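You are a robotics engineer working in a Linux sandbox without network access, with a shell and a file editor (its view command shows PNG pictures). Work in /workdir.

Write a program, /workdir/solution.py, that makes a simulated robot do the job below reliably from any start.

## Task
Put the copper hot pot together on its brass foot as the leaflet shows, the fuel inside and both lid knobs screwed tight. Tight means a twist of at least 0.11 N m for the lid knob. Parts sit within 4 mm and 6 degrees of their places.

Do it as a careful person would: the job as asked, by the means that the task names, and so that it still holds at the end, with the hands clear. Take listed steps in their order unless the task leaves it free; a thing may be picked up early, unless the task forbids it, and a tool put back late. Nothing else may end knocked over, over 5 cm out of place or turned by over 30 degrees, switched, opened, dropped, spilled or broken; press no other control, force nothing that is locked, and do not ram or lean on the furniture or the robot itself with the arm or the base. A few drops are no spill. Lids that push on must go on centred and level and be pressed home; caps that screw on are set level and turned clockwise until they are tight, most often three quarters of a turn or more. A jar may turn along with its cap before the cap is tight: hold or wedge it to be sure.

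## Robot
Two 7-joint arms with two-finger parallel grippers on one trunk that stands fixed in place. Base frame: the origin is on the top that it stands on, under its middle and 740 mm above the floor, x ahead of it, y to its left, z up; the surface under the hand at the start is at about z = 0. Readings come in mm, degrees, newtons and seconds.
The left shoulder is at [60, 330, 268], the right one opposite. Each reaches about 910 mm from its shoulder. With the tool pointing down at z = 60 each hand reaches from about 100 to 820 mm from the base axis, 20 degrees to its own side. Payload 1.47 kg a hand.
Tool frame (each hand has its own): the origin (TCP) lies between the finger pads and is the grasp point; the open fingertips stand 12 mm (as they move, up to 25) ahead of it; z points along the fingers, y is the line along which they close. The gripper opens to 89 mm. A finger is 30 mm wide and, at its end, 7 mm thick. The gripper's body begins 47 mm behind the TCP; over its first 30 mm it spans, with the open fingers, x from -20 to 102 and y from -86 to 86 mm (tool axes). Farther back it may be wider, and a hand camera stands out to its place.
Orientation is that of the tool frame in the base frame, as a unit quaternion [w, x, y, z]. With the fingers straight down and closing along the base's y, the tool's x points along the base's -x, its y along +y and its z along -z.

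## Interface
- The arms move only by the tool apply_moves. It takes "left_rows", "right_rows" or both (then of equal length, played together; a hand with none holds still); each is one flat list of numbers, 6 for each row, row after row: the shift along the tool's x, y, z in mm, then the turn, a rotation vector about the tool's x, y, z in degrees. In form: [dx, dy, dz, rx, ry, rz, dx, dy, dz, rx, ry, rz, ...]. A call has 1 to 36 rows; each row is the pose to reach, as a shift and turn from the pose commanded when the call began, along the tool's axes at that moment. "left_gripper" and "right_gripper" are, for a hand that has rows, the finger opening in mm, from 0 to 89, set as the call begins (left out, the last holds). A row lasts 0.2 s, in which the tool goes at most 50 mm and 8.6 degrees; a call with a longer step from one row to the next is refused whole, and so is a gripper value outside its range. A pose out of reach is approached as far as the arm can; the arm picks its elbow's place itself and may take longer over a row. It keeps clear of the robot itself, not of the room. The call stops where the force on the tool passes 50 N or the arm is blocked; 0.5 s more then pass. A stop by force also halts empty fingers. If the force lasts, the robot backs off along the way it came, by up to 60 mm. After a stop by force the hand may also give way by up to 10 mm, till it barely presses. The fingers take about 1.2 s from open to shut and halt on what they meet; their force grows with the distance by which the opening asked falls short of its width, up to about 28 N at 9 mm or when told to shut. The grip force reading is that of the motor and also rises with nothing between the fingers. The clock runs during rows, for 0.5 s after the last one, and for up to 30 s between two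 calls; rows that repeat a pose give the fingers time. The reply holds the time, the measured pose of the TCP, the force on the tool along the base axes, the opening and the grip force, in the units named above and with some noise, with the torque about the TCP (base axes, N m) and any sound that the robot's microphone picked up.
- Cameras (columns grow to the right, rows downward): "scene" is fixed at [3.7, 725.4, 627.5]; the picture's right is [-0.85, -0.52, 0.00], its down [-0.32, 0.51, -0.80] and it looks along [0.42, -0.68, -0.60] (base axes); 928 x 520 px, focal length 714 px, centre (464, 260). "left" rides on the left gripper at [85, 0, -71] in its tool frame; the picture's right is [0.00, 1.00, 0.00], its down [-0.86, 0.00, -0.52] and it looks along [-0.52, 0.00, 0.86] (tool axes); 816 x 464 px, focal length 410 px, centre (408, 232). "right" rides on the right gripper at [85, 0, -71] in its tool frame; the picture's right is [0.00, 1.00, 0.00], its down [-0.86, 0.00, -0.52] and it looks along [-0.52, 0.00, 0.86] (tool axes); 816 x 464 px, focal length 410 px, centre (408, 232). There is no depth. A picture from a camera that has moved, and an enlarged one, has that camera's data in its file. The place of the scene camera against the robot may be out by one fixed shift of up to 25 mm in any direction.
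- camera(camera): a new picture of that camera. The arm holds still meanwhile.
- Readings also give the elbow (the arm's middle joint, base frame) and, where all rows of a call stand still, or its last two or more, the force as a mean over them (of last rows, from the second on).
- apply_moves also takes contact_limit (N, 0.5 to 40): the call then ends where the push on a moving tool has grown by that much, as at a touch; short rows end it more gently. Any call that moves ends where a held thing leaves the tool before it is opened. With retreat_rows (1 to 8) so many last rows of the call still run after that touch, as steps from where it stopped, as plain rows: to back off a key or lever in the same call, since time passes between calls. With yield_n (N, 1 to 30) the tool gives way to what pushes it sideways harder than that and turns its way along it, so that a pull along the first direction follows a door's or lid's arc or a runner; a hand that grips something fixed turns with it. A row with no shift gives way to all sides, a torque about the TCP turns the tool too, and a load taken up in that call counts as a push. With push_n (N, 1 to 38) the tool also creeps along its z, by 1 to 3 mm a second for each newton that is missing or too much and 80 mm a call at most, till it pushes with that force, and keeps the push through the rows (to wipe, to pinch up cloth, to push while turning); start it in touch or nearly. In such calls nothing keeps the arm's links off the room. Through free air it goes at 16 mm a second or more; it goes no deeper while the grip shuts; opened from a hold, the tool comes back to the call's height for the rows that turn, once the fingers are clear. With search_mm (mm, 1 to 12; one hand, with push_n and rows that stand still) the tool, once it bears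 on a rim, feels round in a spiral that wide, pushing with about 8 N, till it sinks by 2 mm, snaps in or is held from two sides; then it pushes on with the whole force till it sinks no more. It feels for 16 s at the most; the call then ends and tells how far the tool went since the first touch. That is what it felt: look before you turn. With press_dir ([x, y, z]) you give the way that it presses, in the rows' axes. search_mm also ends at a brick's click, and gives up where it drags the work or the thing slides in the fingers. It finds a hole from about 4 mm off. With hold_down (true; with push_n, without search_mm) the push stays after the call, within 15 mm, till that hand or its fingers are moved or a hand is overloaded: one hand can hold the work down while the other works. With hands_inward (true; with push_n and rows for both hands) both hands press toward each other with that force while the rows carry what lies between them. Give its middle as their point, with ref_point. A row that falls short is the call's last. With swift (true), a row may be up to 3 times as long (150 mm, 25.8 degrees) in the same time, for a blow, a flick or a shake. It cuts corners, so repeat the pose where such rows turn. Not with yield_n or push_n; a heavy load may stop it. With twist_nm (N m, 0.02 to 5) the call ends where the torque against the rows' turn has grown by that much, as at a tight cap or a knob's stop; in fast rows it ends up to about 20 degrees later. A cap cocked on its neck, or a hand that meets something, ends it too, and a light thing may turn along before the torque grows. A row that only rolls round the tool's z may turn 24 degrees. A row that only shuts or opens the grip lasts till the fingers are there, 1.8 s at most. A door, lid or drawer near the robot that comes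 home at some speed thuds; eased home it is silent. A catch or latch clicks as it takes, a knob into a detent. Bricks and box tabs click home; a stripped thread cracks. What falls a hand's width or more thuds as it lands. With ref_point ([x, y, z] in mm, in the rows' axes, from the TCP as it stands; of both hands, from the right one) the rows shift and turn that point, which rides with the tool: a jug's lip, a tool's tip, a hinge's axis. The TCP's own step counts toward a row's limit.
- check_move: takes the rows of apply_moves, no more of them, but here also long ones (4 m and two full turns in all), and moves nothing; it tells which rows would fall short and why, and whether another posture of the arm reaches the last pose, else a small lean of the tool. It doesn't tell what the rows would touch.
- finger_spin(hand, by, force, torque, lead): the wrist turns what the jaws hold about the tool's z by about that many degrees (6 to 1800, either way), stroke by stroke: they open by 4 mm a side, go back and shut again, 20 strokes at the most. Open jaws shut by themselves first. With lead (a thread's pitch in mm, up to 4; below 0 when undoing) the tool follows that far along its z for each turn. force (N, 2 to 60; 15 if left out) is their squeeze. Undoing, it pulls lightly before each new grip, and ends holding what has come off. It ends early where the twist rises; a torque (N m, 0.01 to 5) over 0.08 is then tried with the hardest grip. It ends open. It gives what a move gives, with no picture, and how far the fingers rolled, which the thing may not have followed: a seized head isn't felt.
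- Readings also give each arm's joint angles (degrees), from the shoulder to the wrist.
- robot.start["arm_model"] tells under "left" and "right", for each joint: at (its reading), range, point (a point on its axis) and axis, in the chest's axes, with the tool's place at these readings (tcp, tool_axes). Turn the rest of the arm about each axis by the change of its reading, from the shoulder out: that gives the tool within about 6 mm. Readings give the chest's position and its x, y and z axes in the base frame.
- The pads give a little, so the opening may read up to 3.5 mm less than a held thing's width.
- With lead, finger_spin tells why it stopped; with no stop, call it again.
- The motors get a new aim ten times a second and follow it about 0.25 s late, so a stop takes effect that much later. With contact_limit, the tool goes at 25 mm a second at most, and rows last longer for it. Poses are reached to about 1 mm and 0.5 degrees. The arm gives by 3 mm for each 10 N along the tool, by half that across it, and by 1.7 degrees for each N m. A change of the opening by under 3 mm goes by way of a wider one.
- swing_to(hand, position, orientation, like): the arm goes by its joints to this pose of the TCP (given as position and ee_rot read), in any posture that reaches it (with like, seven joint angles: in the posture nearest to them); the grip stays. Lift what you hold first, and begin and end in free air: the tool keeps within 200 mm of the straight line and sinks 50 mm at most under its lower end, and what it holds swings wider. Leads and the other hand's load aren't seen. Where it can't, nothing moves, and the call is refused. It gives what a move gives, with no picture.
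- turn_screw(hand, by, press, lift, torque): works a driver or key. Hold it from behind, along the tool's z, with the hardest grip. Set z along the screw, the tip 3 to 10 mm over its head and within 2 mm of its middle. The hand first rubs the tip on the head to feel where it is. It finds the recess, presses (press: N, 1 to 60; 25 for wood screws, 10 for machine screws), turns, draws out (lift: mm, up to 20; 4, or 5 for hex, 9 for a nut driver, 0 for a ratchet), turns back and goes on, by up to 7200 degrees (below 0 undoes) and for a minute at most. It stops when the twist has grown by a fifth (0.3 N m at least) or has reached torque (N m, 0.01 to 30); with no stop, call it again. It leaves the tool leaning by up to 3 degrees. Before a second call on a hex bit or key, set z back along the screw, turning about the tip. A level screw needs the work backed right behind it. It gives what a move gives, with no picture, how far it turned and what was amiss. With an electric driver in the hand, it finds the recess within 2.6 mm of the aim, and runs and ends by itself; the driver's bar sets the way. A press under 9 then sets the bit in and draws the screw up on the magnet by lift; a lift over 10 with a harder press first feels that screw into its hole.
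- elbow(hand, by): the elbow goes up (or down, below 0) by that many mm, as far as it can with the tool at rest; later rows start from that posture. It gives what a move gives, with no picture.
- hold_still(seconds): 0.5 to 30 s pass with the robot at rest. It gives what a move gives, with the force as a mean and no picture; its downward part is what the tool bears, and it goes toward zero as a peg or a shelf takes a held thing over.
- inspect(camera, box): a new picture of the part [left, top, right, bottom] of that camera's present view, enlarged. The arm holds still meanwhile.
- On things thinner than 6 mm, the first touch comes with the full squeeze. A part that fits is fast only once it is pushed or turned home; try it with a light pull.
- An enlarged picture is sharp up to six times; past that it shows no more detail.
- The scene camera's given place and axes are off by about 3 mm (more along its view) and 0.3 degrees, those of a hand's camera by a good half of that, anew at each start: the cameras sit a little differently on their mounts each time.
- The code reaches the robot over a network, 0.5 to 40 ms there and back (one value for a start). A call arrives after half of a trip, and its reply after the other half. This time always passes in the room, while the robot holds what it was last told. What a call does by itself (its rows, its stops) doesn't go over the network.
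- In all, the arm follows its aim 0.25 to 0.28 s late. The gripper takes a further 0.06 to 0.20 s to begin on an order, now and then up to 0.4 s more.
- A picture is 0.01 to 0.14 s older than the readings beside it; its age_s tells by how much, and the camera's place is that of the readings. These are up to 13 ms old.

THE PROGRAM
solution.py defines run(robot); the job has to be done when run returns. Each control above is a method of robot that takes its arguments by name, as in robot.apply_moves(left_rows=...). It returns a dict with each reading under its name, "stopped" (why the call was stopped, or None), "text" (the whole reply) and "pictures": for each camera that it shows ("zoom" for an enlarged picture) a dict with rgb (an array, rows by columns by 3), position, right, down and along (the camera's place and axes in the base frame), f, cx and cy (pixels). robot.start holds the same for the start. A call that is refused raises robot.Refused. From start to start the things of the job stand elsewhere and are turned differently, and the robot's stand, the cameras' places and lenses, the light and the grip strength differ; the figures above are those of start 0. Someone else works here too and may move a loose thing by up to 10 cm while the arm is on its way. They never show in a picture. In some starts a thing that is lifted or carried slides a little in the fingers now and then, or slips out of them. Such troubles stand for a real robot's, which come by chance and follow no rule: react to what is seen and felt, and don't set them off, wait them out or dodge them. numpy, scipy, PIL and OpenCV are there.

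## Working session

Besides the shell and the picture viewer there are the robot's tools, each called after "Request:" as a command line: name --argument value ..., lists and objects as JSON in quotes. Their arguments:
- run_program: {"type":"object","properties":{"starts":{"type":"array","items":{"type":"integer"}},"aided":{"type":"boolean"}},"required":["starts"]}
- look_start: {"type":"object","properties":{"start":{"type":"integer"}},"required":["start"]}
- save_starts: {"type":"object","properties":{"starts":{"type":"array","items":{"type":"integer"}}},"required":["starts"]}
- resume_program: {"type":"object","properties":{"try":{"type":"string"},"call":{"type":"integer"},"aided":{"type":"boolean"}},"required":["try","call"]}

Start 0 reads:
time: 0.0
left_position: [408.7, 217.1, 288.2]
left_ee_rot: [0.0, 0.0, 1.0, 0.0]
left_ft_force: [-0.6, -0.5, -0.1]
left_wrist_torque: [-0.03, -0.01, -0.02]
left_grip_width: 88.9
left_finger_force: 0.0
left_joint angles: [37.6, -22.8, -16.6, 128.5, -6.6, 73.6, -155.9]
left_elbow: [15.0, 383.1, 556.6]
right_position: [475.3, -138.8, 245.4]
right_ee_rot: [0.0, 0.0, 1.0, 0.0]
right_ft_force: [-0.2, 0.5, 0.6]
right_wrist_torque: [-0.04, 0.01, -0.02]
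right_grip_width: 89.0
right_finger_force: 0.1
right_joint angles: [22.1, -3.0, 2.6, 117.4, 0.1, 65.5, -155.4]
right_elbow: [95.3, -312.4, 564.2]
chest position: [0.2, 0.1, 268.0]
chest axes: [[1.0, 0.0, 0.0], [0.0, 1.0, 0.0], [0.0, 0.0, 1.0]]
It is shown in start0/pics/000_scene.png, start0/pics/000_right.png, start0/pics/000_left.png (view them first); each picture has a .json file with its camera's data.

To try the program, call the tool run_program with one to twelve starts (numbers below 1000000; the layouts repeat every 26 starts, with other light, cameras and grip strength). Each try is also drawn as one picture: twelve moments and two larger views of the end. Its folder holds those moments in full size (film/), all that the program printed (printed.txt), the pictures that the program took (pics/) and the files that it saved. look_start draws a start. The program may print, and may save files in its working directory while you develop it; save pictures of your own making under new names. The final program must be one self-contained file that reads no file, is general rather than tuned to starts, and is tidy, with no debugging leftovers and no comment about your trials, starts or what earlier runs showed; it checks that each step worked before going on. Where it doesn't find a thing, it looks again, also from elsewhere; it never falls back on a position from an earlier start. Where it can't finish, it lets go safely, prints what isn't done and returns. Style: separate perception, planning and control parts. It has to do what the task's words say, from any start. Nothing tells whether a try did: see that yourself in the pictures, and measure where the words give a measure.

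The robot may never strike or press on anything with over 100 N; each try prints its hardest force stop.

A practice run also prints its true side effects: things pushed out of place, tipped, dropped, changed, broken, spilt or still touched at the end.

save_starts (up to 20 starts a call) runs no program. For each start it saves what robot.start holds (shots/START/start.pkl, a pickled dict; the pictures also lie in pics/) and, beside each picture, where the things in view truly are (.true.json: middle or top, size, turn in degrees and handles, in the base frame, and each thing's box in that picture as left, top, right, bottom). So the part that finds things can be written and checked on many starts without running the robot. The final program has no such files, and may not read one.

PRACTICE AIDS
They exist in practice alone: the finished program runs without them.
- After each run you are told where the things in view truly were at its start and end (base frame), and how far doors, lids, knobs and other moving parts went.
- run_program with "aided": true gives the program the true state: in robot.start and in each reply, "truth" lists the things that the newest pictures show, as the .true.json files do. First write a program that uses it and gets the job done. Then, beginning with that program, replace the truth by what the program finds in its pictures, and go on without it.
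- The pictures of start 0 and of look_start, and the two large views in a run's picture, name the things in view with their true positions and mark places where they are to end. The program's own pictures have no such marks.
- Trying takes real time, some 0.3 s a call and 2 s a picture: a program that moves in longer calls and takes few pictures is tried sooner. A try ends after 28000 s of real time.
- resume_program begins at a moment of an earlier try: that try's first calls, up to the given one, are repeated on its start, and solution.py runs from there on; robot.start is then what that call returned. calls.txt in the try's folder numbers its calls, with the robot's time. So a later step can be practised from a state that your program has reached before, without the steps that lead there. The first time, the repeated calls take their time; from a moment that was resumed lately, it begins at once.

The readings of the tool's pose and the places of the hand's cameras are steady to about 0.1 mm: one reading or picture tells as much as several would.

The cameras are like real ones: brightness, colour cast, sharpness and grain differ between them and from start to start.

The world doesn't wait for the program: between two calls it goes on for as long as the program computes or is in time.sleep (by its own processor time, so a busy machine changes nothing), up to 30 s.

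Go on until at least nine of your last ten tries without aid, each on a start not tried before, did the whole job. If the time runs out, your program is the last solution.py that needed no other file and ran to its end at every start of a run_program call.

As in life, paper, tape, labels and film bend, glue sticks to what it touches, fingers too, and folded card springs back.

```bash
cd /workdir; ls -laR . | head -50; for f in start0/pics/*.json; do echo $f; cat $f; echo; done; nproc; free -g; python3 -V; pip list 2>/dev/null
```

```text
.:
total 16
drwxr-xr-x  4 agent agent 4096 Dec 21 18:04 .
drwxr-xr-x 22 root  root  4096 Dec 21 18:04 ..
drwxr-xr-x  2 agent agent 4096 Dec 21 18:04 pics
drwxr-xr-x  3 agent agent 4096 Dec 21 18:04 start0

./pics:
total 8
drwxr-xr-x 2 agent agent 4096 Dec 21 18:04 .
drwxr-xr-x 4 agent agent 4096 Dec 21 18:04 ..

./start0:
total 12
drwxr-xr-x 3 agent agent 4096 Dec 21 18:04 .
drwxr-xr-x 4 agent agent 4096 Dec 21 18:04 ..
drwxr-xr-x 2 agent agent 4096 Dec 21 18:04 pics

./start0/pics:
total 1464
drwxr-xr-x 2 agent agent   4096 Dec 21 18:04 .
drwxr-xr-x 3 agent agent   4096 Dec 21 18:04 ..
-rw-r--r-- 1 agent agent    194 Jan  1  1970 000_left.json
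-rw-r--r-- 1 agent agent 456760 Jan  1  1970 000_left.png
-rw-r--r-- 1 agent agent    194 Jan  1  1970 000_right.json
-rw-r--r-- 1 agent agent 401149 Jan  1  1970 000_right.png
-rw-r--r-- 1 agent agent    192 Jan  1  1970 000_scene.json
-rw-r--r-- 1 agent agent 616314 Jan  1  1970 000_scene.png
start0/pics/000_left.json
{"position": [324.1, 217.6, 358.7], "right": [-0.0013, 1.0, -0.0012], "down": [0.8561, 0.0017, 0.5169], "along": [0.5169, -0.0004, -0.8561], "f": 410.2, "cx": 408.0, "cy": 232.0, "age_s": 0.028}
start0/pics/000_right.json
{"position": [389.6, -139.1, 315.7], "right": [-0.001, 1.0, -0.0008], "down": [0.8561, 0.0013, 0.5168], "along": [0.5168, -0.0002, -0.8561], "f": 410.2, "cx": 408.0, "cy": 232.0, "age_s": 0.049}
start0/pics/000_scene.json
{"position": [3.7, 725.4, 627.5], "right": [-0.852, -0.5235, 0.0], "down": [-0.3157, 0.5138, -0.7977], "along": [0.4176, -0.6797, -0.603], "f": 714.3, "cx": 464.0, "cy": 260.0, "age_s": 0.049}
2
               total        used        free      shared  buff/cache   available
Mem:               3           0           3           0           0           3
Swap:              0           0           0
Python 3.13.15
```

View /workdir/start0/pics/000_scene.png

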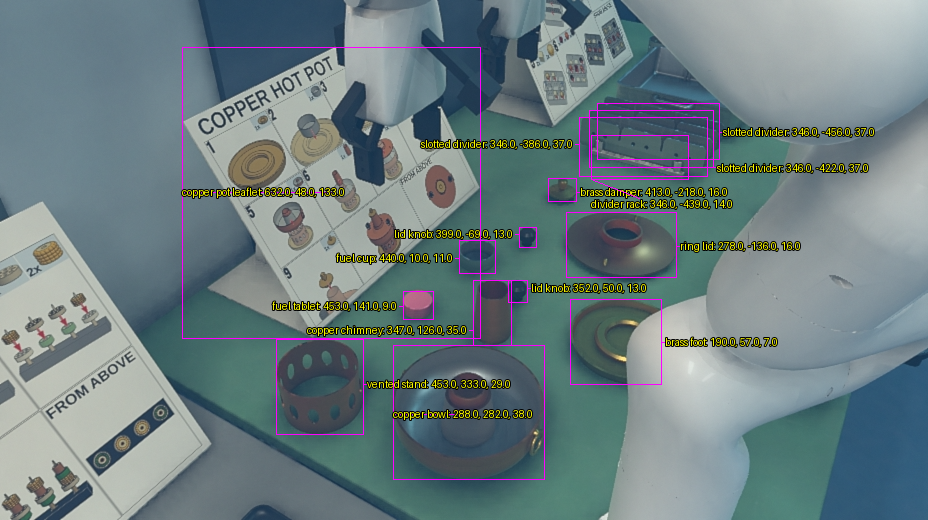

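View /workdir/start0/pics/000_right.png

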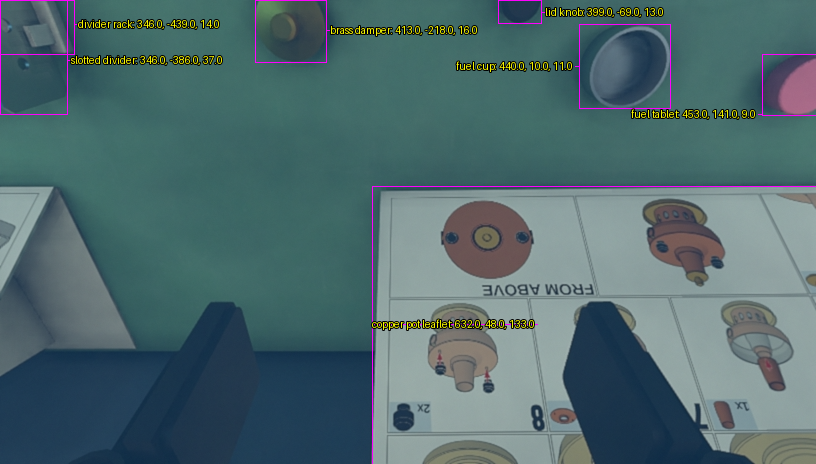

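View /workdir/start0/pics/000_left.png

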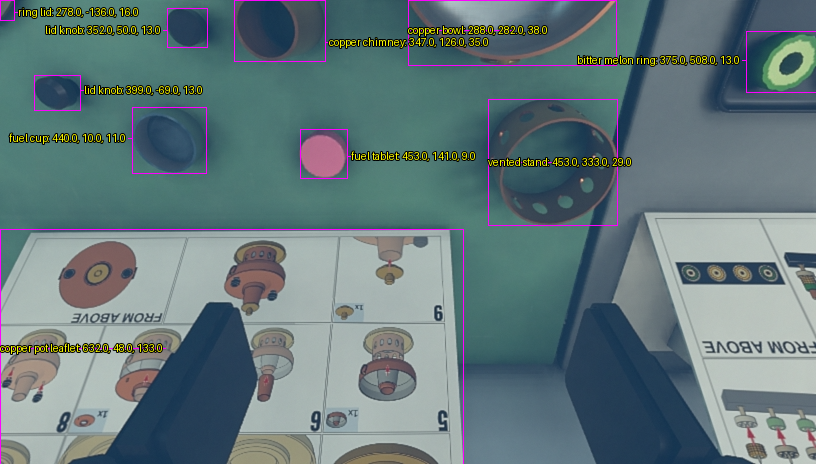

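Request:
save_starts --starts '[0,1,2,3,4,5,6,7,8,9,10,11,12,13,14,15,16,17,18,19]'

```text
shots/0: start.pkl, pics/000_scene.true.json, pics/000_right.true.json, pics/000_left.true.json
shots/1: start.pkl, pics/000_scene.true.json, pics/000_right.true.json, pics/000_left.true.json
shots/2: start.pkl, pics/000_scene.true.json, pics/000_right.true.json, pics/000_left.true.json
shots/3: start.pkl, pics/000_scene.true.json, pics/000_right.true.json, pics/000_left.true.json
shots/4: start.pkl, pics/000_scene.true.json, pics/000_right.true.json, pics/000_left.true.json
shots/5: start.pkl, pics/000_scene.true.json, pics/000_right.true.json, pics/000_left.true.json
shots/6: start.pkl, pics/000_scene.true.json, pics/000_right.true.json, pics/000_left.true.json
shots/7: start.pkl, pics/000_scene.true.json, pics/000_right.true.json, pics/000_left.true.json
shots/8: start.pkl, pics/000_scene.true.json, pics/000_right.true.json, pics/000_left.true.json
shots/9: start.pkl, pics/000_scene.true.json, pics/000_right.true.json, pics/000_left.true.json
shots/10: start.pkl, pics/000_scene.true.json, pics/000_right.true.json, pics/000_left.true.json
shots/11: start.pkl, pics/000_scene.true.json, pics/000_right.true.json, pics/000_left.true.json
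shots/12: start.pkl, pics/000_scene.true.json, pics/000_right.true.json, pics/000_left.true.json
shots/13: start.pkl, pics/000_scene.true.json, pics/000_right.true.json, pics/000_left.true.json
shots/14: start.pkl, pics/000_scene.true.json, pics/000_right.true.json, pics/000_left.true.json
shots/15: start.pkl, pics/000_scene.true.json, pics/000_right.true.json, pics/000_left.true.json
shots/16: start.pkl, pics/000_scene.true.json, pics/000_right.true.json, pics/000_left.true.json
shots/17: start.pkl, pics/000_scene.true.json, pics/000_right.true.json, pics/000_left.true.json
shots/18: start.pkl, pics/000_scene.true.json, pics/000_right.true.json, pics/000_left.true.json
shots/19: start.pkl, pics/000_scene.true.json, pics/000_right.true.json, pics/000_left.true.json
```

```bash
cd /workdir; ls -R shots | head -40; python3 -c "
import numpy, scipy, cv2, PIL; print(numpy.__version__, scipy.__version__, cv2.__version__, PIL.__version__)
import importlib
for m in ['matplotlib','torch','sklearn','skimage','numba','mujoco','trimesh']:
    try:
        importlib.import_module(m); print(m,'ok')
    except Exception as e: print(m,'no')
"; which gcc g++ cc clang
```

```text
shots:
0
1
10
11
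12
13
14
15
16
17
18
19
2
3
4
5
6
7
8
9

shots/0:
pics
start.pkl

shots/0/pics:
000_left.json
000_left.png
000_left.true.json
000_right.json
000_right.png
000_right.true.json
000_scene.json
000_scene.png
000_scene.true.json

shots/1:
pics
start.pkl
2.3.5 1.16.1 4.12.0 12.3.0
matplotlib no
torch no
sklearn no
skimage no
numba no
mujoco ok
trimesh nowhich: no gcc in (/usr/local/sbin:/usr/local/bin:/usr/sbin:/usr/bin:/sbin:/bin)
which: no g++ in (/usr/local/sbin:/usr/local/bin:/usr/sbin:/usr/bin:/sbin:/bin)
which: no cc in (/usr/local/sbin:/usr/local/bin:/usr/sbin:/usr/bin:/sbin:/bin)
which: no clang in (/usr/local/sbin:/usr/local/bin:/usr/sbin:/usr/bin:/sbin:/bin)
```

```bash
cd /workdir; cat shots/0/pics/000_scene.true.json; echo; python3 -c "
import pickle
s=pickle.load(open('shots/0/start.pkl','rb'))
for k,v in s.items():
    if k=='pictures':
        for c,p in v.items(): print(c,{a:(b if a!='rgb' else b.shape) for a,b in p.items()})
    else: print(k,repr(v))
"
```

```text
{"time_s": 0.0, "things": [{"name": "brass foot", "centre": [190.0, 57.0, 7.0], "size": [146.0, 146.0, 14.0], "yaw": -102.0, "tilt": 0, "foot_top_z": [0.0, 14.0], "box": [570, 299, 661, 384]}, {"name": "fuel cup", "centre": [440.0, 10.0, 11.0], "size": [52.0, 52.0, 22.0], "yaw": -129.0, "tilt": 0, "foot_top_z": [0.0, 22.0], "box": [459, 240, 495, 273]}, {"name": "fuel tablet", "centre": [453.0, 141.0, 9.0], "size": [39.0, 39.0, 18.0], "yaw": 174.0, "tilt": 0, "foot_top_z": [0.0, 18.0], "box": [403, 291, 433, 319]}, {"name": "vented stand", "centre": [453.0, 333.0, 29.0], "size": [92.0, 92.0, 58.0], "yaw": 91.0, "tilt": 0, "foot_top_z": [0.0, 58.0], "box": [276, 339, 363, 434]}, {"name": "copper bowl", "centre": [288.0, 282.0, 38.0], "size": [162.0, 162.0, 75.0], "yaw": -179.0, "tilt": 0, "foot_top_z":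 [0.0, 75.0], "box": [393, 345, 544, 479]}, {"name": "copper chimney", "centre": [347.0, 126.0, 35.0], "size": [49.0, 49.0, 70.0], "yaw": 37.0, "tilt": 0, "foot_top_z": [0.0, 70.0], "box": [473, 280, 511, 345]}, {"name": "ring lid", "centre": [278.0, -136.0, 16.0], "size": [162.0, 162.0, 31.0], "yaw": -88.0, "tilt": 0, "foot_top_z": [0.0, 31.0], "box": [566, 212, 676, 277]}, {"name": "brass damper", "centre": [413.0, -218.0, 16.0], "size": [46.0, 46.0, 32.0], "yaw": -106.0, "tilt": 0, "foot_top_z": [0.0, 32.0], "box": [548, 178, 576, 201]}, {"name": "lid knob", "centre": [399.0, -69.0, 13.0], "size": [25.0, 25.0, 25.0], "yaw": 67.0, "tilt": 0, "foot_top_z": [0.0, 25.0], "box": [519, 227, 536, 247]}, {"name": "lid knob", "centre": [352.0, 50.0, 13.0], "size": [25.0, 25.0, 25.0], "yaw": -157.0, "tilt": 0, "foot_top_z": [0.0, 25.0], "box": [508, 280, 527, 302]}, {"name": "copper pot leaflet", "centre": [632.0, 48.0, 133.0], "size": [420.0, 193.0, 265.0], "yaw": -89.0, "tilt": 0, "foot_top_z": [0.0, 265.0], "box": [182, 47, 480, 338]}, {"name": "slotted divider", "centre": [346.0, -386.0, 37.0], "size": [225.0, 2.0, 54.0], "yaw": 0.0, "tilt": 0, "foot_top_z": [10.0, 64.0], "box": [579, 117, 707, 176]}, {"name": "slotted divider", "centre": [346.0, -422.0, 37.0], "size": [225.0, 2.0, 54.0], "yaw": 0.0, "tilt": 180, "foot_top_z": [10.0, 64.0], "box": [589, 110, 713, 167]}, {"name": "slotted divider", "centre": [346.0, -456.0, 37.0], "size": [225.0, 2.0, 54.0], "yaw": 0.0, "tilt": 0, "foot_top_z": [10.0, 64.0], "box": [597, 103, 719, 159]}, {"name": "bitter melon ring", "centre": [375.0, 508.0, 13.0], "size": [42.0, 42.0, 18.0], "yaw": 141.0, "tilt": 0, "foot_top_z": [4.0, 22.0]}, {"name": "divider rack", "centre": [346.0, -439.0, 14.0], "size": [125.0, 170.0, 28.0], "yaw": -90.0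, "tilt": 0, "foot_top_z": [0.0, 28.0], "box": [591, 135, 688, 179]}]}
stopped None
text 'time: 0.0\nleft_position: [408.7, 217.1, 288.2]\nleft_ee_rot: [0.0, 0.0, 1.0, 0.0]\nleft_ft_force: [-0.6, -0.5, -0.1]\nleft_wrist_torque: [-0.03, -0.01, -0.02]\nleft_grip_width: 88.9\nleft_finger_force: 0.0\nleft_joint angles: [37.6, -22.8, -16.6, 128.5, -6.6, 73.6, -155.9]\nleft_elbow: [15.0, 383.1, 556.6]\nright_position: [475.3, -138.8, 245.4]\nright_ee_rot: [0.0, 0.0, 1.0, 0.0]\nright_ft_force: [-0.2, 0.5, 0.6]\nright_wrist_torque: [-0.04, 0.01, -0.02]\nright_grip_width: 89.0\nright_finger_force: 0.1\nright_joint angles: [22.1, -3.0, 2.6, 117.4, 0.1, 65.5, -155.4]\nright_elbow: [95.3, -312.4, 564.2]\nchest position: [0.2, 0.1, 268.0]\nchest axes: [[1.0, 0.0, 0.0], [0.0, 1.0, 0.0], [0.0, 0.0, 1.0]]'
time 0.0
left_position [408.7, 217.1, 288.2]
left_ee_rot [0.0, 0.0, 1.0, 0.0]
left_ft_force [-0.6, -0.5, -0.1]
left_wrist_torque [-0.03, -0.01, -0.02]
left_grip_width 88.9
left_finger_force 0.0
left_joint angles [37.6, -22.8, -16.6, 128.5, -6.6, 73.6, -155.9]
left_elbow [15.0, 383.1, 556.6]
right_position [475.3, -138.8, 245.4]
right_ee_rot [0.0, 0.0, 1.0, 0.0]
right_ft_force [-0.2, 0.5, 0.6]
right_wrist_torque [-0.04, 0.01, -0.02]
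right_grip_width 89.0
right_finger_force 0.1
right_joint angles [22.1, -3.0, 2.6, 117.4, 0.1, 65.5, -155.4]
right_elbow [95.3, -312.4, 564.2]
chest position [0.2, 0.1, 268.0]
chest axes [[1.0, 0.0, 0.0], [0.0, 1.0, 0.0], [0.0, 0.0, 1.0]]
scene {'position': array([  3.7, 725.4, 627.5]), 'right': array([-0.852 , -0.5235,  0.    ]), 'down': array([-0.3157,  0.5138, -0.7977]), 'along': array([ 0.4176, -0.6797, -0.603 ]), 'f': 714.3, 'cx': 464.0, 'cy': 260.0, 'age_s': 0.049, 'rgb': (520, 928, 3)}
right {'position': array([ 389.6, -139.1,  315.7]), 'right': array([-1.e-03,  1.e+00, -8.e-04]), 'down': array([0.8561, 0.0013, 0.5168]), 'along': array([ 5.168e-01, -2.000e-04, -8.561e-01]), 'f': 410.2, 'cx': 408.0, 'cy': 232.0, 'age_s': 0.049, 'rgb': (464, 816, 3)}
left {'position': array([324.1, 217.6, 358.7]), 'right': array([-0.0013,  1.    , -0.0012]), 'down': array([0.8561, 0.0017, 0.5169]), 'along': array([ 5.169e-01, -4.000e-04, -8.561e-01]), 'f': 410.2, 'cx': 408.0, 'cy': 232.0, 'age_s': 0.028, 'rgb': (464, 816, 3)}
arm_model {'left': {'at': [37.61, -22.81, -16.64, 128.46, -6.65, 73.58, -155.9], 'range': [[-175.0, 175.0], [-116.0, 118.0], [-175.0, 175.0], [-3.0, 181.0], [-175.0, 175.0], [-95.0, 178.0], [-175.0, 175.0]], 'point': [[60.0, 330.0, 0.0], [60.0, 330.0, 0.0], [-30.0, 399.3, 270.1], [15.9, 382.9, 289.6], [339.4, 248.1, 266.7], [339.4, 248.1, 266.7], [408.7, 217.1, 169.7]], 'axis': [[0.0, 0.0, -1.0], [0.6103, 0.7922, 0.0], [0.3071, -0.2366, -0.9218], [0.3757, 0.9201, -0.111], [-0.8757, 0.3916, 0.2826], [0.4083, 0.9129, 0.0], [-0.0001, 0.0, 1.0]], 'slides': [False, False, False, False, False, False, False], 'tcp': [408.8, 217.1, 19.9], 'tool_axes': [[-1.0, -0.0001, -0.0001], [-0.0001, 1.0, 0.0], [0.0001, 0.0, -1.0]]}, 'right': {'at': [22.06, -2.96, 2.62, 117.4, 0.15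, 65.55, -155.4], 'range': [[-175.0, 175.0], [-116.0, 118.0], [-175.0, 175.0], [-3.0, 181.0], [-175.0, 175.0], [-95.0, 178.0], [-175.0, 175.0]], 'point': [[60.0, -330.0, 0.0], [60.0, -330.0, 0.0], [46.0, -335.7, 292.6], [93.6, -313.8, 295.3], [406.2, -170.4, 224.1], [406.2, -170.4, 224.1], [475.3, -138.8, 127.1]], 'axis': [[0.0, 0.0, 1.0], [-0.3755, 0.9268, 0.0], [-0.0478, -0.0194, 0.9987], [-0.4174, 0.9087, -0.0024], [0.8276, 0.3791, -0.4139], [-0.4164, 0.9092, 0.0], [0.0, 0.0, -1.0]], 'slides': [False, False, False, False, False, False, False], 'tcp': [475.3, -138.8, -22.7], 'tool_axes': [[-1.0, -0.0001, 0.0], [-0.0001, 1.0, 0.0], [0.0, 0.0, -1.0]]}}
```

```bash
cd /workdir; mkdir -p v; cat > mont.py <<'E'
import sys, cv2, numpy as np
def mont(files, out, cols=2, scale=1.0, labels=None):
    ims=[cv2.imread(f) if isinstance(f,str) else f for f in files]
    ims=[cv2.resize(i,None,fx=scale,fy=scale,interpolation=cv2.INTER_AREA if scale<1 else cv2.INTER_CUBIC) for i in ims]
    h=max(i.shape[0] for i in ims); w=max(i.shape[1] for i in ims)
    rows=(len(ims)+cols-1)//cols
    M=np.zeros((rows*h,cols*w,3),np.uint8)
    for k,i in enumerate(ims):
        r,c=divmod(k,cols); M[r*h:r*h+i.shape[0],c*w:c*w+i.shape[1]]=i
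        t=labels[k] if labels else (files[k][-28:] if isinstance(files[k],str) else str(k))
        cv2.putText(M,t,(c*w+4,r*h+14),cv2.FONT_HERSHEY_SIMPLEX,0.45,(0,255,255),1)
    cv2.imwrite(out,M)
if __name__=='__main__':
    mont(sys.argv[4:],sys.argv[1],int(sys.argv[2]),float(sys.argv[3]))
E
python3 mont.py v/a.png 2 1 shots/{1,2,3,4,5,6}/pics/000_scene.png
```

```text
(no output)
```

View /workdir/v/a.png

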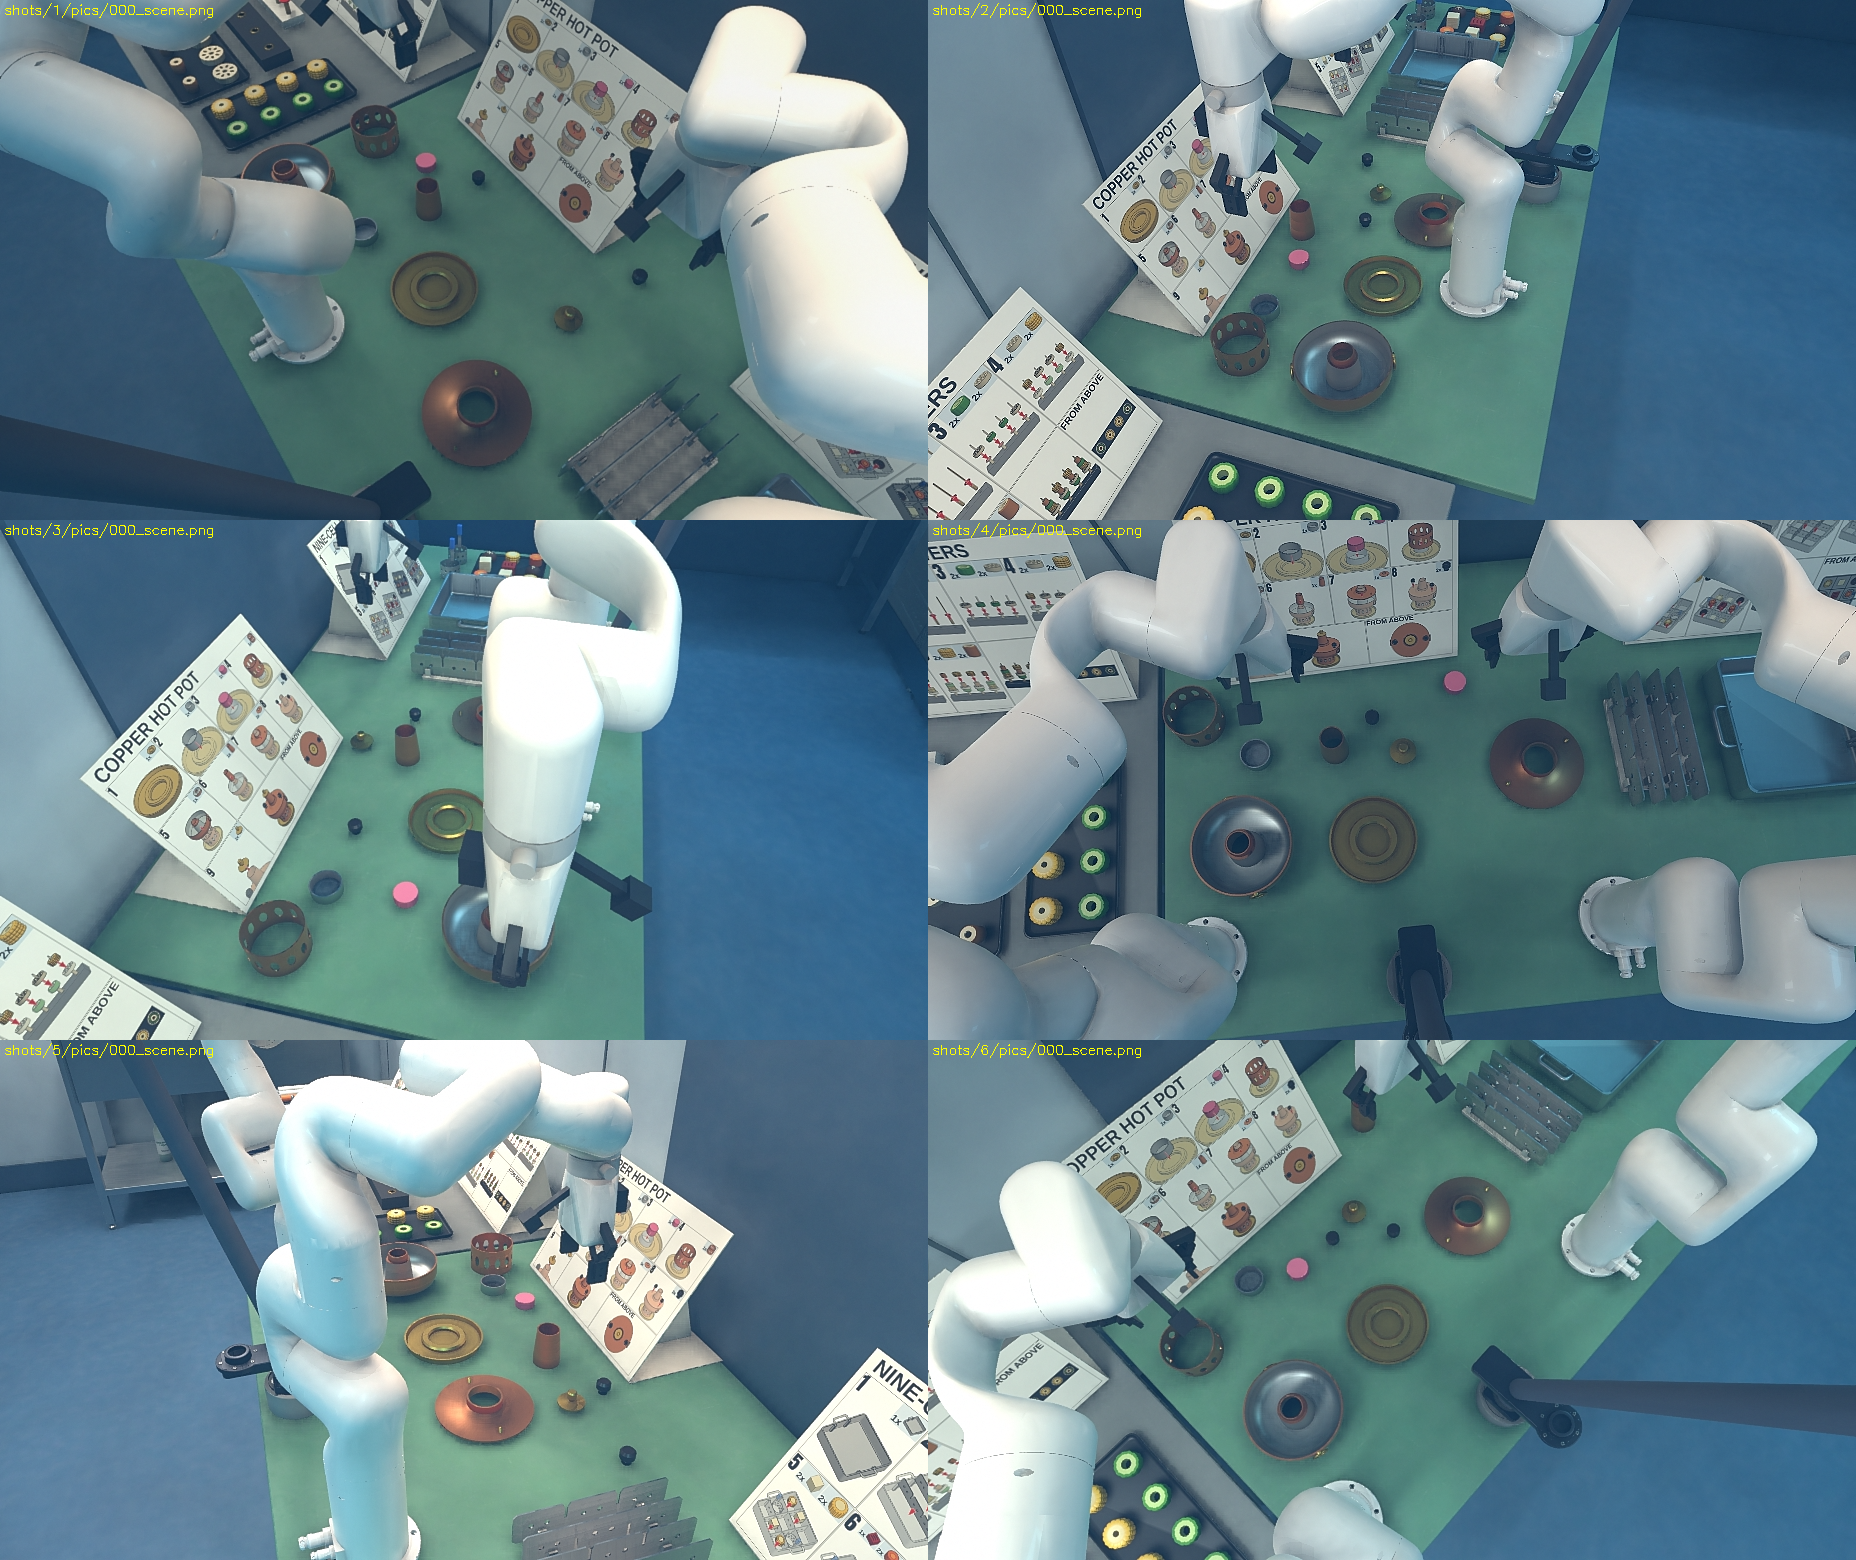

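Request:
save_starts --starts '[20,21,22,23,24,25,26,27,28,29]'

```text
shots/20: start.pkl, pics/000_scene.true.json, pics/000_right.true.json, pics/000_left.true.json
shots/21: start.pkl, pics/000_scene.true.json, pics/000_right.true.json, pics/000_left.true.json
shots/22: start.pkl, pics/000_scene.true.json, pics/000_right.true.json, pics/000_left.true.json
shots/23: start.pkl, pics/000_scene.true.json, pics/000_right.true.json, pics/000_left.true.json
shots/24: start.pkl, pics/000_scene.true.json, pics/000_right.true.json, pics/000_left.true.json
shots/25: start.pkl, pics/000_scene.true.json, pics/000_right.true.json, pics/000_left.true.json
shots/26: start.pkl, pics/000_scene.true.json, pics/000_right.true.json, pics/000_left.true.json
shots/27: start.pkl, pics/000_scene.true.json, pics/000_right.true.json, pics/000_left.true.json
shots/28: start.pkl, pics/000_scene.true.json, pics/000_right.true.json, pics/000_left.true.json
shots/29: start.pkl, pics/000_scene.true.json, pics/000_right.true.json, pics/000_left.true.json
```

```bash
cd /workdir; cat > tab.py <<'E'
import pickle, json, glob, numpy as np, sys
for s in range(30):
    st=pickle.load(open(f'shots/{s}/start.pkl','rb'))
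    T={}
    for c in ['scene','left','right']:
        for t in json.load(open(f'shots/{s}/pics/000_{c}.true.json'))['things']:
            T[(t['name'],tuple(t['centre']))]=t
    am=st['arm_model']
    print('==',s,'L',st['left_position'],st['left_ee_rot'],'R',st['right_position'],st['right_ee_rot'],'sh',am['left']['point'][0],am['right']['point'][0],st['chest position'], 'f',[st['pictures'][c]['f'] for c in ['scene','left','right']])
    print('   ','; '.join(f"{n.split()[-1]} {int(c[0])},{int(c[1])} y{int(t['yaw'])}" for (n,c),t in T.items() if n.split()[-1] in 'foot cup tablet stand bowl chimney lid damper knob leaflet rack'.split()))
E
python3 tab.py
```

```text
== 0 L [408.7, 217.1, 288.2] [0.0, 0.0, 1.0, 0.0] R [475.3, -138.8, 245.4] [0.0, 0.0, 1.0, 0.0] sh [60.0, 330.0, 0.0] [60.0, -330.0, 0.0] [0.2, 0.1, 268.0] f [714.3, 410.2, 410.2]
    foot 190,57 y-102; cup 440,10 y-129; tablet 453,141 y174; stand 453,333 y91; bowl 288,282 y-179; chimney 347,126 y37; lid 278,-136 y-88; damper 413,-218 y-106; knob 399,-69 y67; knob 352,50 y-157; leaflet 632,48 y-89; rack 346,-439 y-90
== 1 L [338.8, 461.4, 345.7] [0.0, 0.0, 1.0, 0.0] R [462.4, 19.3, 280.5] [0.0, 0.0, 1.0, 0.0] sh [60.0, 330.0, 0.0] [60.0, -330.0, 0.0] [-0.0, -0.2, 268.1] f [601.7, 410.2, 410.2]
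    foot 269,268 y-97; cup 231,438 y-178; tablet 416,515 y31; stand 373,628 y83; bowl 173,602 y-24; chimney 358,418 y81; lid 201,57 y26; damper 412,94 y-31; knob 473,421 y127; knob 559,82 y-118; rack 346,-139 y-90; leaflet 634,375 y-91
== 2 L [355.9, 541.1, 344.9] [0.0, 0.0, 1.0, 0.0] R [389.9, 37.4, 296.5] [0.0, 0.0, 1.0, 0.0] sh [60.0, 330.0, 0.0] [60.0, -330.0, 0.0] [-0.1, -0.0, 268.0] f [714.3, 410.2, 410.2]
    foot 222,370 y-99; cup 406,488 y89; tablet 395,355 y-126; stand 403,587 y81; bowl 221,584 y-155; chimney 422,273 y111; lid 180,165 y90; damper 307,122 y-167; knob 370,24 y65; knob 310,214 y13; rack 296,-139 y-90; leaflet 576,363 y-91
== 3 L [68.5, 730.6, 275.8] [0.0, 0.0, 1.0, 0.0] R [462.7, 5.5, 235.1] [0.0, 0.0, 1.0, 0.0] sh [60.0, 330.0, 0.0] [60.0, -330.0, 0.0] [0.1, 0.1, 267.9] f [575.2, 410.2, 410.2]
    foot 221,383 y-93; cup 379,562 y75; tablet 253,548 y-2; stand 408,670 y82; bowl 101,591 y121; chimney 340,235 y-26; lid 201,90 y-180; damper 441,216 y-79; knob 376,435 y-94; knob 358,115 y-82; rack 296,-89 y-90
== 4 L [426.3, 180.0, 242.9] [0.0, 0.0, 1.0, 0.0] R [422.7, -188.1, 240.4] [0.0, -0.001, 1.0, 0.0] sh [60.0, 330.0, 0.0] [60.0, -330.0, 0.0] [0.1, 0.1, 267.9] f [607.8, 410.2, 410.2]
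    foot 222,51 y161; cup 387,238 y6; tablet 488,-118 y90; stand 461,337 y89; bowl 226,259 y14; chimney 385,103 y-5; lid 327,-240 y-59; damper 370,-13 y-4; knob 551,-204 y-3; knob 435,34 y-34; leaflet 629,84 y-88; rack 346,-439 y-90
== 5 L [376.9, 269.0, 311.4] [0.0, 0.0, 1.0, 0.0] R [453.9, -90.2, 240.0] [0.0, 0.0, 1.0, 0.0] sh [60.0, 330.0, 0.0] [60.0, -330.0, 0.0] [-0.1, 0.0, 268.0] f [714.3, 410.2, 410.2]
    foot 277,83 y-68; cup 424,227 y103; tablet 466,154 y-178; stand 454,322 y87; bowl 245,308 y32; chimney 436,-27 y44; lid 288,-118 y-86; damper 427,-152 y-71; knob 494,-135 y-95; knob 455,-291 y43; leaflet 634,83 y-88
== 6 L [440.5, 270.8, 246.0] [0.0, -0.001, 1.0, 0.0] R [430.8, -169.1, 265.1] [0.0, 0.0, 1.0, 0.0] sh [60.0, 330.0, 0.0] [60.0, -330.0, 0.0] [0.0, -0.2, 267.9] f [562.7, 410.2, 410.2]
    foot 234,46 y76; cup 468,159 y68; tablet 422,84 y87; stand 442,308 y-77; bowl 237,261 y166; chimney 559,-226 y-97; lid 271,-211 y97; damper 430,-69 y176; knob 418,-1 y-82; knob 347,-90 y-169; leaflet 630,70 y-90
== 7 L [389.8, 249.6, 281.7] [0.0, 0.0, 1.0, 0.0] R [364.1, -144.2, 319.0] [0.0, 0.0, 1.0, 0.0] sh [60.0, 330.0, 0.0] [60.0, -330.0, 0.0] [0.0, 0.0, 268.0] f [714.3, 410.2, 410.2]
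    foot 298,70 y-90; cup 464,164 y-126; tablet 445,85 y79; stand 446,288 y77; bowl 243,268 y-24; chimney 368,-93 y-29; lid 188,-128 y-12; damper 479,-26 y-70; knob 524,-196 y-146; knob 400,-199 y146; leaflet 635,114 y-89
== 8 L [545.7, 336.5, 244.1] [0.001, -0.001, 1.0, 0.0] R [365.8, -140.1, 311.0] [0.0, 0.0, 1.0, 0.0] sh [60.0, 330.0, 0.0] [60.0, -330.0, 0.0] [0.1, 0.1, 267.9] f [714.3, 410.2, 410.2]
    foot 265,66 y-96; cup 451,179 y-111; tablet 478,71 y83; stand 451,287 y104; bowl 272,293 y-3; chimney 404,101 y90; lid 249,-245 y73; damper 393,-30 y-179; knob 274,-94 y54; knob 434,-302 y166; leaflet 633,52 y-91; leaflet 609,655 y-90
== 9 L [401.7, 529.6, 328.0] [0.0, 0.0, 1.0, 0.0] R [454.6, 87.4, 250.3] [0.0, 0.0, 1.0, 0.0] sh [60.0, 330.0, 0.0] [60.0, -330.0, 0.0] [0.2, -0.1, 268.2] f [714.3, 410.2, 410.2]
    foot 338,256 y-92; cup 482,309 y99; tablet 353,392 y-92; stand 403,503 y106; bowl 207,546 y160; chimney 238,125 y-173; lid 330,-34 y-9; damper 313,118 y7; knob 456,-35 y-118; knob 390,108 y-119; leaflet 634,278 y-91
== 10 L [446.4, 122.2, 245.2] [0.0, 0.0, 1.0, 0.0] R [519.0, -323.2, 258.3] [0.0, 0.0, 1.0, 0.0] sh [60.0, 330.0, 0.0] [60.0, -330.0, 0.0] [-0.2, 0.1, 268.0] f [714.3, 410.2, 410.2]
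    foot 140,-4 y-96; cup 447,176 y82; tablet 439,89 y-61; stand 451,323 y-10; bowl 262,218 y47; chimney 416,6 y-141; lid 238,-210 y82; damper 516,-292 y61; knob 391,-233 y-152; knob 453,-111 y-170; leaflet 630,70 y-90; leaflet 630,-645 y-90
== 11 L [349.6, 537.2, 341.8] [0.0, 0.0, 1.0, 0.0] R [525.9, 21.9, 276.0] [0.0, 0.0, 1.0, 0.0] sh [60.0, 330.0, 0.0] [60.0, -330.0, 0.0] [-0.2, 0.1, 267.9] f [714.3, 410.2, 410.2]
    foot 284,268 y-97; cup 441,371 y91; tablet 421,238 y-127; stand 421,515 y106; bowl 221,490 y-125; chimney 424,34 y178; lid 262,41 y170; damper 454,138 y-157; knob 444,-60 y159; knob 532,25 y-15; leaflet 630,270 y-90
== 12 L [411.0, 491.7, 303.4] [0.0, 0.0, 1.0, 0.0] R [462.7, 12.0, 340.6] [0.0, 0.0, 1.0, 0.0] sh [60.0, 330.0, 0.0] [60.0, -330.0, 0.0] [-0.0, -0.1, 268.1] f [563.8, 410.2, 410.2]
    foot 261,359 y-102; cup 423,473 y-99; tablet 489,402 y-165; stand 442,596 y21; bowl 198,580 y48; chimney 466,327 y-179; lid 296,141 y18; damper 394,326 y93; knob 386,9 y-6; knob 463,216 y151; leaflet 630,339 y-89; rack 346,-139 y-90
== 13 L [379.2, 265.6, 346.0] [0.0, -0.001, 1.0, 0.0] R [378.4, -100.9, 301.2] [0.0, -0.001, 1.0, 0.0] sh [60.0, 330.0, 0.0] [60.0, -330.0, 0.0] [0.1, -0.1, 267.9] f [714.3, 410.2, 410.2]
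    foot 308,74 y146; cup 477,197 y102; tablet 468,66 y-68; stand 444,318 y88; bowl 239,291 y104; chimney 471,-12 y-123; lid 303,-127 y-90; damper 342,-273 y11; knob 479,-99 y-40; knob 475,-245 y74; leaflet 630,70 y-90
== 14 L [68.3, 730.4, 344.9] [0.0, 0.0, 1.0, 0.0] R [484.1, 81.1, 243.1] [0.0, 0.0, 1.0, 0.0] sh [60.0, 330.0, 0.0] [60.0, -330.0, 0.0] [-0.0, 0.1, 268.1] f [584.0, 410.2, 410.2]
    foot 283,409 y-106; cup 467,441 y23; tablet 337,272 y117; stand 459,705 y-27; bowl 218,612 y-98; chimney 359,548 y171; lid 319,136 y87; damper 460,596 y-56; knob 449,283 y73; knob 443,96 y170; rack 346,-89 y-90
== 15 L [431.5, 167.1, 294.4] [0.0, 0.0, 1.0, 0.0] R [431.1, -168.0, 291.1] [0.0, 0.0, 1.0, 0.0] sh [60.0, 330.0, 0.0] [60.0, -330.0, 0.0] [-0.2, 0.0, 268.1] f [714.3, 410.2, 410.2]
    foot 251,67 y124; cup 406,131 y56; tablet 388,50 y1; stand 486,328 y-89; bowl 336,275 y-3; chimney 469,12 y84; lid 302,-168 y37; damper 456,-141 y92; knob 527,-211 y8; knob 503,-260 y-151; leaflet 633,40 y-88; rack 346,-439 y-90
== 16 L [350.3, 386.3, 344.7] [0.0, 0.0, 1.0, 0.0] R [459.8, 51.8, 262.6] [0.0, 0.0, 1.0, 0.0] sh [60.0, 330.0, 0.0] [60.0, -330.0, 0.0] [0.0, -0.1, 268.0] f [714.3, 410.2, 410.2]
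    foot 290,333 y-97; cup 468,332 y44; tablet 434,420 y148; stand 529,595 y6; bowl 221,531 y176; chimney 415,252 y88; lid 304,108 y-161; damper 470,154 y-143; knob 480,63 y170; knob 513,10 y-164; leaflet 630,320 y-90; rack 346,-189 y-90
== 17 L [349.6, 493.9, 252.0] [0.0, 0.0, 1.0, 0.0] R [456.9, 75.0, 248.3] [0.0, 0.0, 1.0, 0.0] sh [60.0, 330.0, 0.0] [60.0, -330.0, 0.0] [-0.1, 0.1, 267.9] f [609.9, 410.2, 410.2]
    foot 287,362 y-85; cup 365,229 y173; tablet 425,501 y173; stand 316,605 y-127; bowl 138,562 y-176; chimney 475,310 y91; lid 189,159 y89; damper 342,104 y13; knob 324,24 y134; knob 391,42 y151; rack 346,-139 y-90; leaflet 627,368 y-92
== 18 L [197.6, 706.1, 344.5] [0.0, 0.0, 1.0, 0.0] R [390.5, 29.7, 281.4] [0.0, 0.0, 1.0, -0.001] sh [60.0, 330.0, 0.0] [60.0, -330.0, 0.0] [-0.0, 0.2, 267.8] f [705.6, 410.2, 410.2]
    foot 258,198 y-81; cup 454,288 y-56; tablet 408,210 y104; stand 395,425 y92; bowl 236,422 y-101; chimney 433,115 y104; lid 180,-32 y14; damper 523,-186 y-122; knob 481,-69 y-103; knob 340,72 y32; leaflet 632,160 y-89
== 19 L [314.4, 639.5, 283.7] [0.0, 0.0, 1.0, 0.0] R [380.0, -94.4, 307.1] [0.0, 0.0, 1.0, 0.0] sh [60.0, 330.0, 0.0] [60.0, -330.0, 0.0] [-0.1, -0.0, 267.9] f [714.3, 410.2, 410.2]
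    foot 213,88 y-57; cup 412,181 y40; tablet 366,9 y-13; stand 463,330 y96; bowl 286,329 y-98; chimney 467,16 y91; lid 298,-225 y-65; damper 474,-238 y-153; knob 377,-53 y59; knob 369,65 y-128
== 20 L [68.3, 730.4, 321.0] [0.0, 0.0, 1.0, 0.0] R [504.8, 50.0, 262.3] [0.0, 0.0, 1.0, 0.0] sh [60.0, 330.0, 0.0] [60.0, -330.0, 0.0] [-0.2, 0.1, 267.8] f [714.3, 410.2, 410.2]
    foot 248,420 y-90; cup 432,509 y102; tablet 407,434 y-10; stand 357,641 y94; bowl 51,571 y-172; chimney 427,339 y84; lid 246,144 y-162; damper 453,126 y-100; knob 263,576 y92; knob 106,426 y38; rack 296,-89 y-90
== 21 L [428.3, 175.4, 302.8] [0.0, 0.0, 1.0, 0.0] R [373.2, -119.1, 302.2] [0.0, 0.0, 1.0, 0.0] sh [60.0, 330.0, 0.0] [60.0, -330.0, 0.0] [-0.0, -0.0, 268.0] f [679.0, 410.2, 410.2]
    foot 223,73 y-119; cup 431,235 y162; tablet 410,68 y-123; stand 434,382 y-90; bowl 251,277 y-176; chimney 466,-62 y101; lid 245,-155 y-65; damper 409,-146 y-175; knob 422,-339 y68; knob 431,-224 y152; leaflet 638,72 y-90; rack 346,-439 y-90
== 22 L [394.6, 241.8, 300.4] [0.001, -0.001, 1.0, 0.0] R [386.3, -65.8, 281.4] [0.0, 0.0, 1.0, 0.0] sh [60.0, 330.0, 0.0] [60.0, -330.0, 0.0] [-0.0, -0.1, 267.9] f [714.3, 410.2, 410.2]
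    foot 249,85 y-157; cup 428,205 y21; tablet 409,43 y9; stand 415,321 y97; bowl 238,295 y0; chimney 474,-27 y85; lid 304,-129 y-91; damper 485,-242 y-51; knob 169,-156 y169; knob 527,-172 y-109; leaflet 630,70 y-90
== 23 L [429.4, 172.4, 279.6] [0.0, 0.0, 1.0, 0.0] R [440.3, -142.4, 284.0] [0.0, 0.0, 1.0, 0.0] sh [60.0, 330.0, 0.0] [60.0, -330.0, 0.0] [-0.1, 0.2, 268.0] f [714.3, 410.2, 410.2]
    foot 191,78 y-61; cup 368,121 y140; tablet 453,51 y86; stand 521,332 y-107; bowl 256,304 y-69; chimney 376,23 y57; lid 260,-167 y-79; damper 408,-60 y-107; knob 478,-199 y153; knob 336,-307 y-176; leaflet 627,-4 y-88; rack 346,-439 y-90
== 24 L [363.4, 391.4, 310.9] [0.0, 0.0, 1.0, 0.0] R [389.0, 45.3, 285.5] [0.0, 0.0, 1.0, 0.0] sh [60.0, 330.0, 0.0] [60.0, -330.0, 0.0] [0.0, 0.1, 267.9] f [714.3, 410.2, 410.2]
    foot 255,384 y-95; cup 401,377 y14; tablet 407,453 y-63; stand 373,545 y86; bowl 175,610 y-37; chimney 448,167 y167; lid 176,177 y-85; damper 424,264 y-107; knob 327,109 y-23; knob 473,102 y-16; rack 346,-139 y-90; leaflet 630,370 y-90
== 25 L [348.6, 539.6, 343.6] [0.0, 0.0, 1.0, 0.0] R [457.9, 68.0, 257.0] [0.0, 0.0, 1.0, 0.0] sh [60.0, 330.0, 0.0] [60.0, -330.0, 0.0] [-0.1, -0.0, 268.0] f [714.3, 410.2, 410.2]
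    foot 272,176 y-101; cup 444,272 y-4; tablet 431,195 y96; stand 398,391 y102; bowl 234,431 y-1; chimney 463,42 y81; lid 238,-38 y-30; damper 400,-158 y-32; knob 406,121 y-119; knob 439,-22 y-61; leaflet 637,223 y-90
== 26 L [391.1, 247.3, 288.9] [0.001, -0.001, 1.0, 0.0] R [455.6, -81.0, 254.6] [0.0, 0.0, 1.0, 0.0] sh [60.0, 330.0, 0.0] [60.0, -330.0, 0.0] [0.0, 0.2, 268.0] f [714.3, 410.2, 410.2]
    cup 440,10 y-129; tablet 453,141 y174; stand 452,334 y91; bowl 288,282 y-179; chimney 347,127 y37; lid 278,-136 y-88; damper 413,-218 y-106; knob 399,-69 y67; knob 352,51 y-157; leaflet 632,48 y-89
== 27 L [68.0, 730.5, 332.7] [0.0, 0.0, 1.0, 0.0] R [387.2, 58.8, 286.2] [0.0, -0.001, 1.0, 0.0] sh [60.0, 330.0, 0.0] [60.0, -330.0, 0.0] [-0.1, 0.2, 268.0] f [594.7, 410.2, 410.2]
    foot 269,268 y-97; cup 231,438 y-178; tablet 416,515 y31; stand 372,628 y83; bowl 172,602 y-24; chimney 358,418 y81; lid 201,57 y26; damper 412,94 y-31; knob 473,421 y127; knob 559,83 y-118; rack 346,-139 y-90
== 28 L [379.2, 514.3, 342.3] [0.0, 0.0, 1.0, 0.0] R [517.4, 1.9, 283.7] [0.0, 0.0, 1.0, 0.0] sh [60.0, 330.0, 0.0] [60.0, -330.0, 0.0] [0.0, 0.0, 268.0] f [585.7, 410.2, 410.2]
    foot 222,370 y-99; cup 406,488 y89; tablet 395,355 y-126; stand 403,587 y81; bowl 221,584 y-155; chimney 422,273 y111; lid 180,165 y90; damper 307,122 y-167; knob 370,24 y65; knob 310,214 y13; leaflet 576,363 y-91; rack 296,-139 y-90
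== 29 L [68.5, 730.3, 344.9] [0.0, 0.0, 1.0, 0.0] R [390.7, 27.7, 334.5] [0.0, 0.0, 1.0, -0.001] sh [60.0, 330.0, 0.0] [60.0, -330.0, 0.0] [-0.1, -0.1, 268.0] f [714.3, 410.2, 410.2]
    foot 221,383 y-93; cup 379,562 y75; tablet 253,548 y-2; stand 408,670 y82; bowl 101,591 y121; chimney 340,235 y-26; lid 201,90 y-180; damper 441,216 y-79; knob 376,435 y-94; knob 358,115 y-82; rack 296,-89 y-90
```

Request:
look_start --start 4

```text
time: 0.0
left_position: [426.3, 180.0, 242.9]
left_ee_rot: [0.0, 0.0, 1.0, 0.0]
left_ft_force: [-0.6, 0.4, -0.4]
left_wrist_torque: [0.02, 0.01, -0.03]
left_grip_width: 88.8
left_finger_force: 0.0
left_joint angles: [38.3, -15.1, -14.8, 129.7, -4.2, 65.0, -154.1]
left_elbow: [46.3, 359.6, 562.9]
right_position: [422.7, -188.1, 240.4]
right_ee_rot: [0.0, -0.001, 1.0, 0.0]
right_ft_force: [0.1, -0.1, 0.4]
right_wrist_torque: [0.02, 0.0, 0.0]
right_grip_width: 88.6
right_finger_force: 0.2
right_joint angles: [81.6, -27.7, -52.5, 130.2, -23.3, 69.2, -138.8]
right_elbow: [84.8, -442.6, 539.6]
chest position: [0.1, 0.1, 267.9]
chest axes: [[1.0, 0.0004, 0.0], [-0.0004, 1.0, 0.0], [0.0, 0.0, 1.0]]
pictures: runs/003_start4/pics/000_scene.png, runs/003_start4/pics/000_right.png, runs/003_start4/pics/000_left.png
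```

```bash
cd /workdir; python3 mont.py v/a.png 2 1 shots/{3,14,20,10,9,18}/pics/000_scene.png;  python3 mont.py v/b.png 2 1 shots/{4,6,10,8}/pics/000_{left,right}.png
```

```text
(no output)
```

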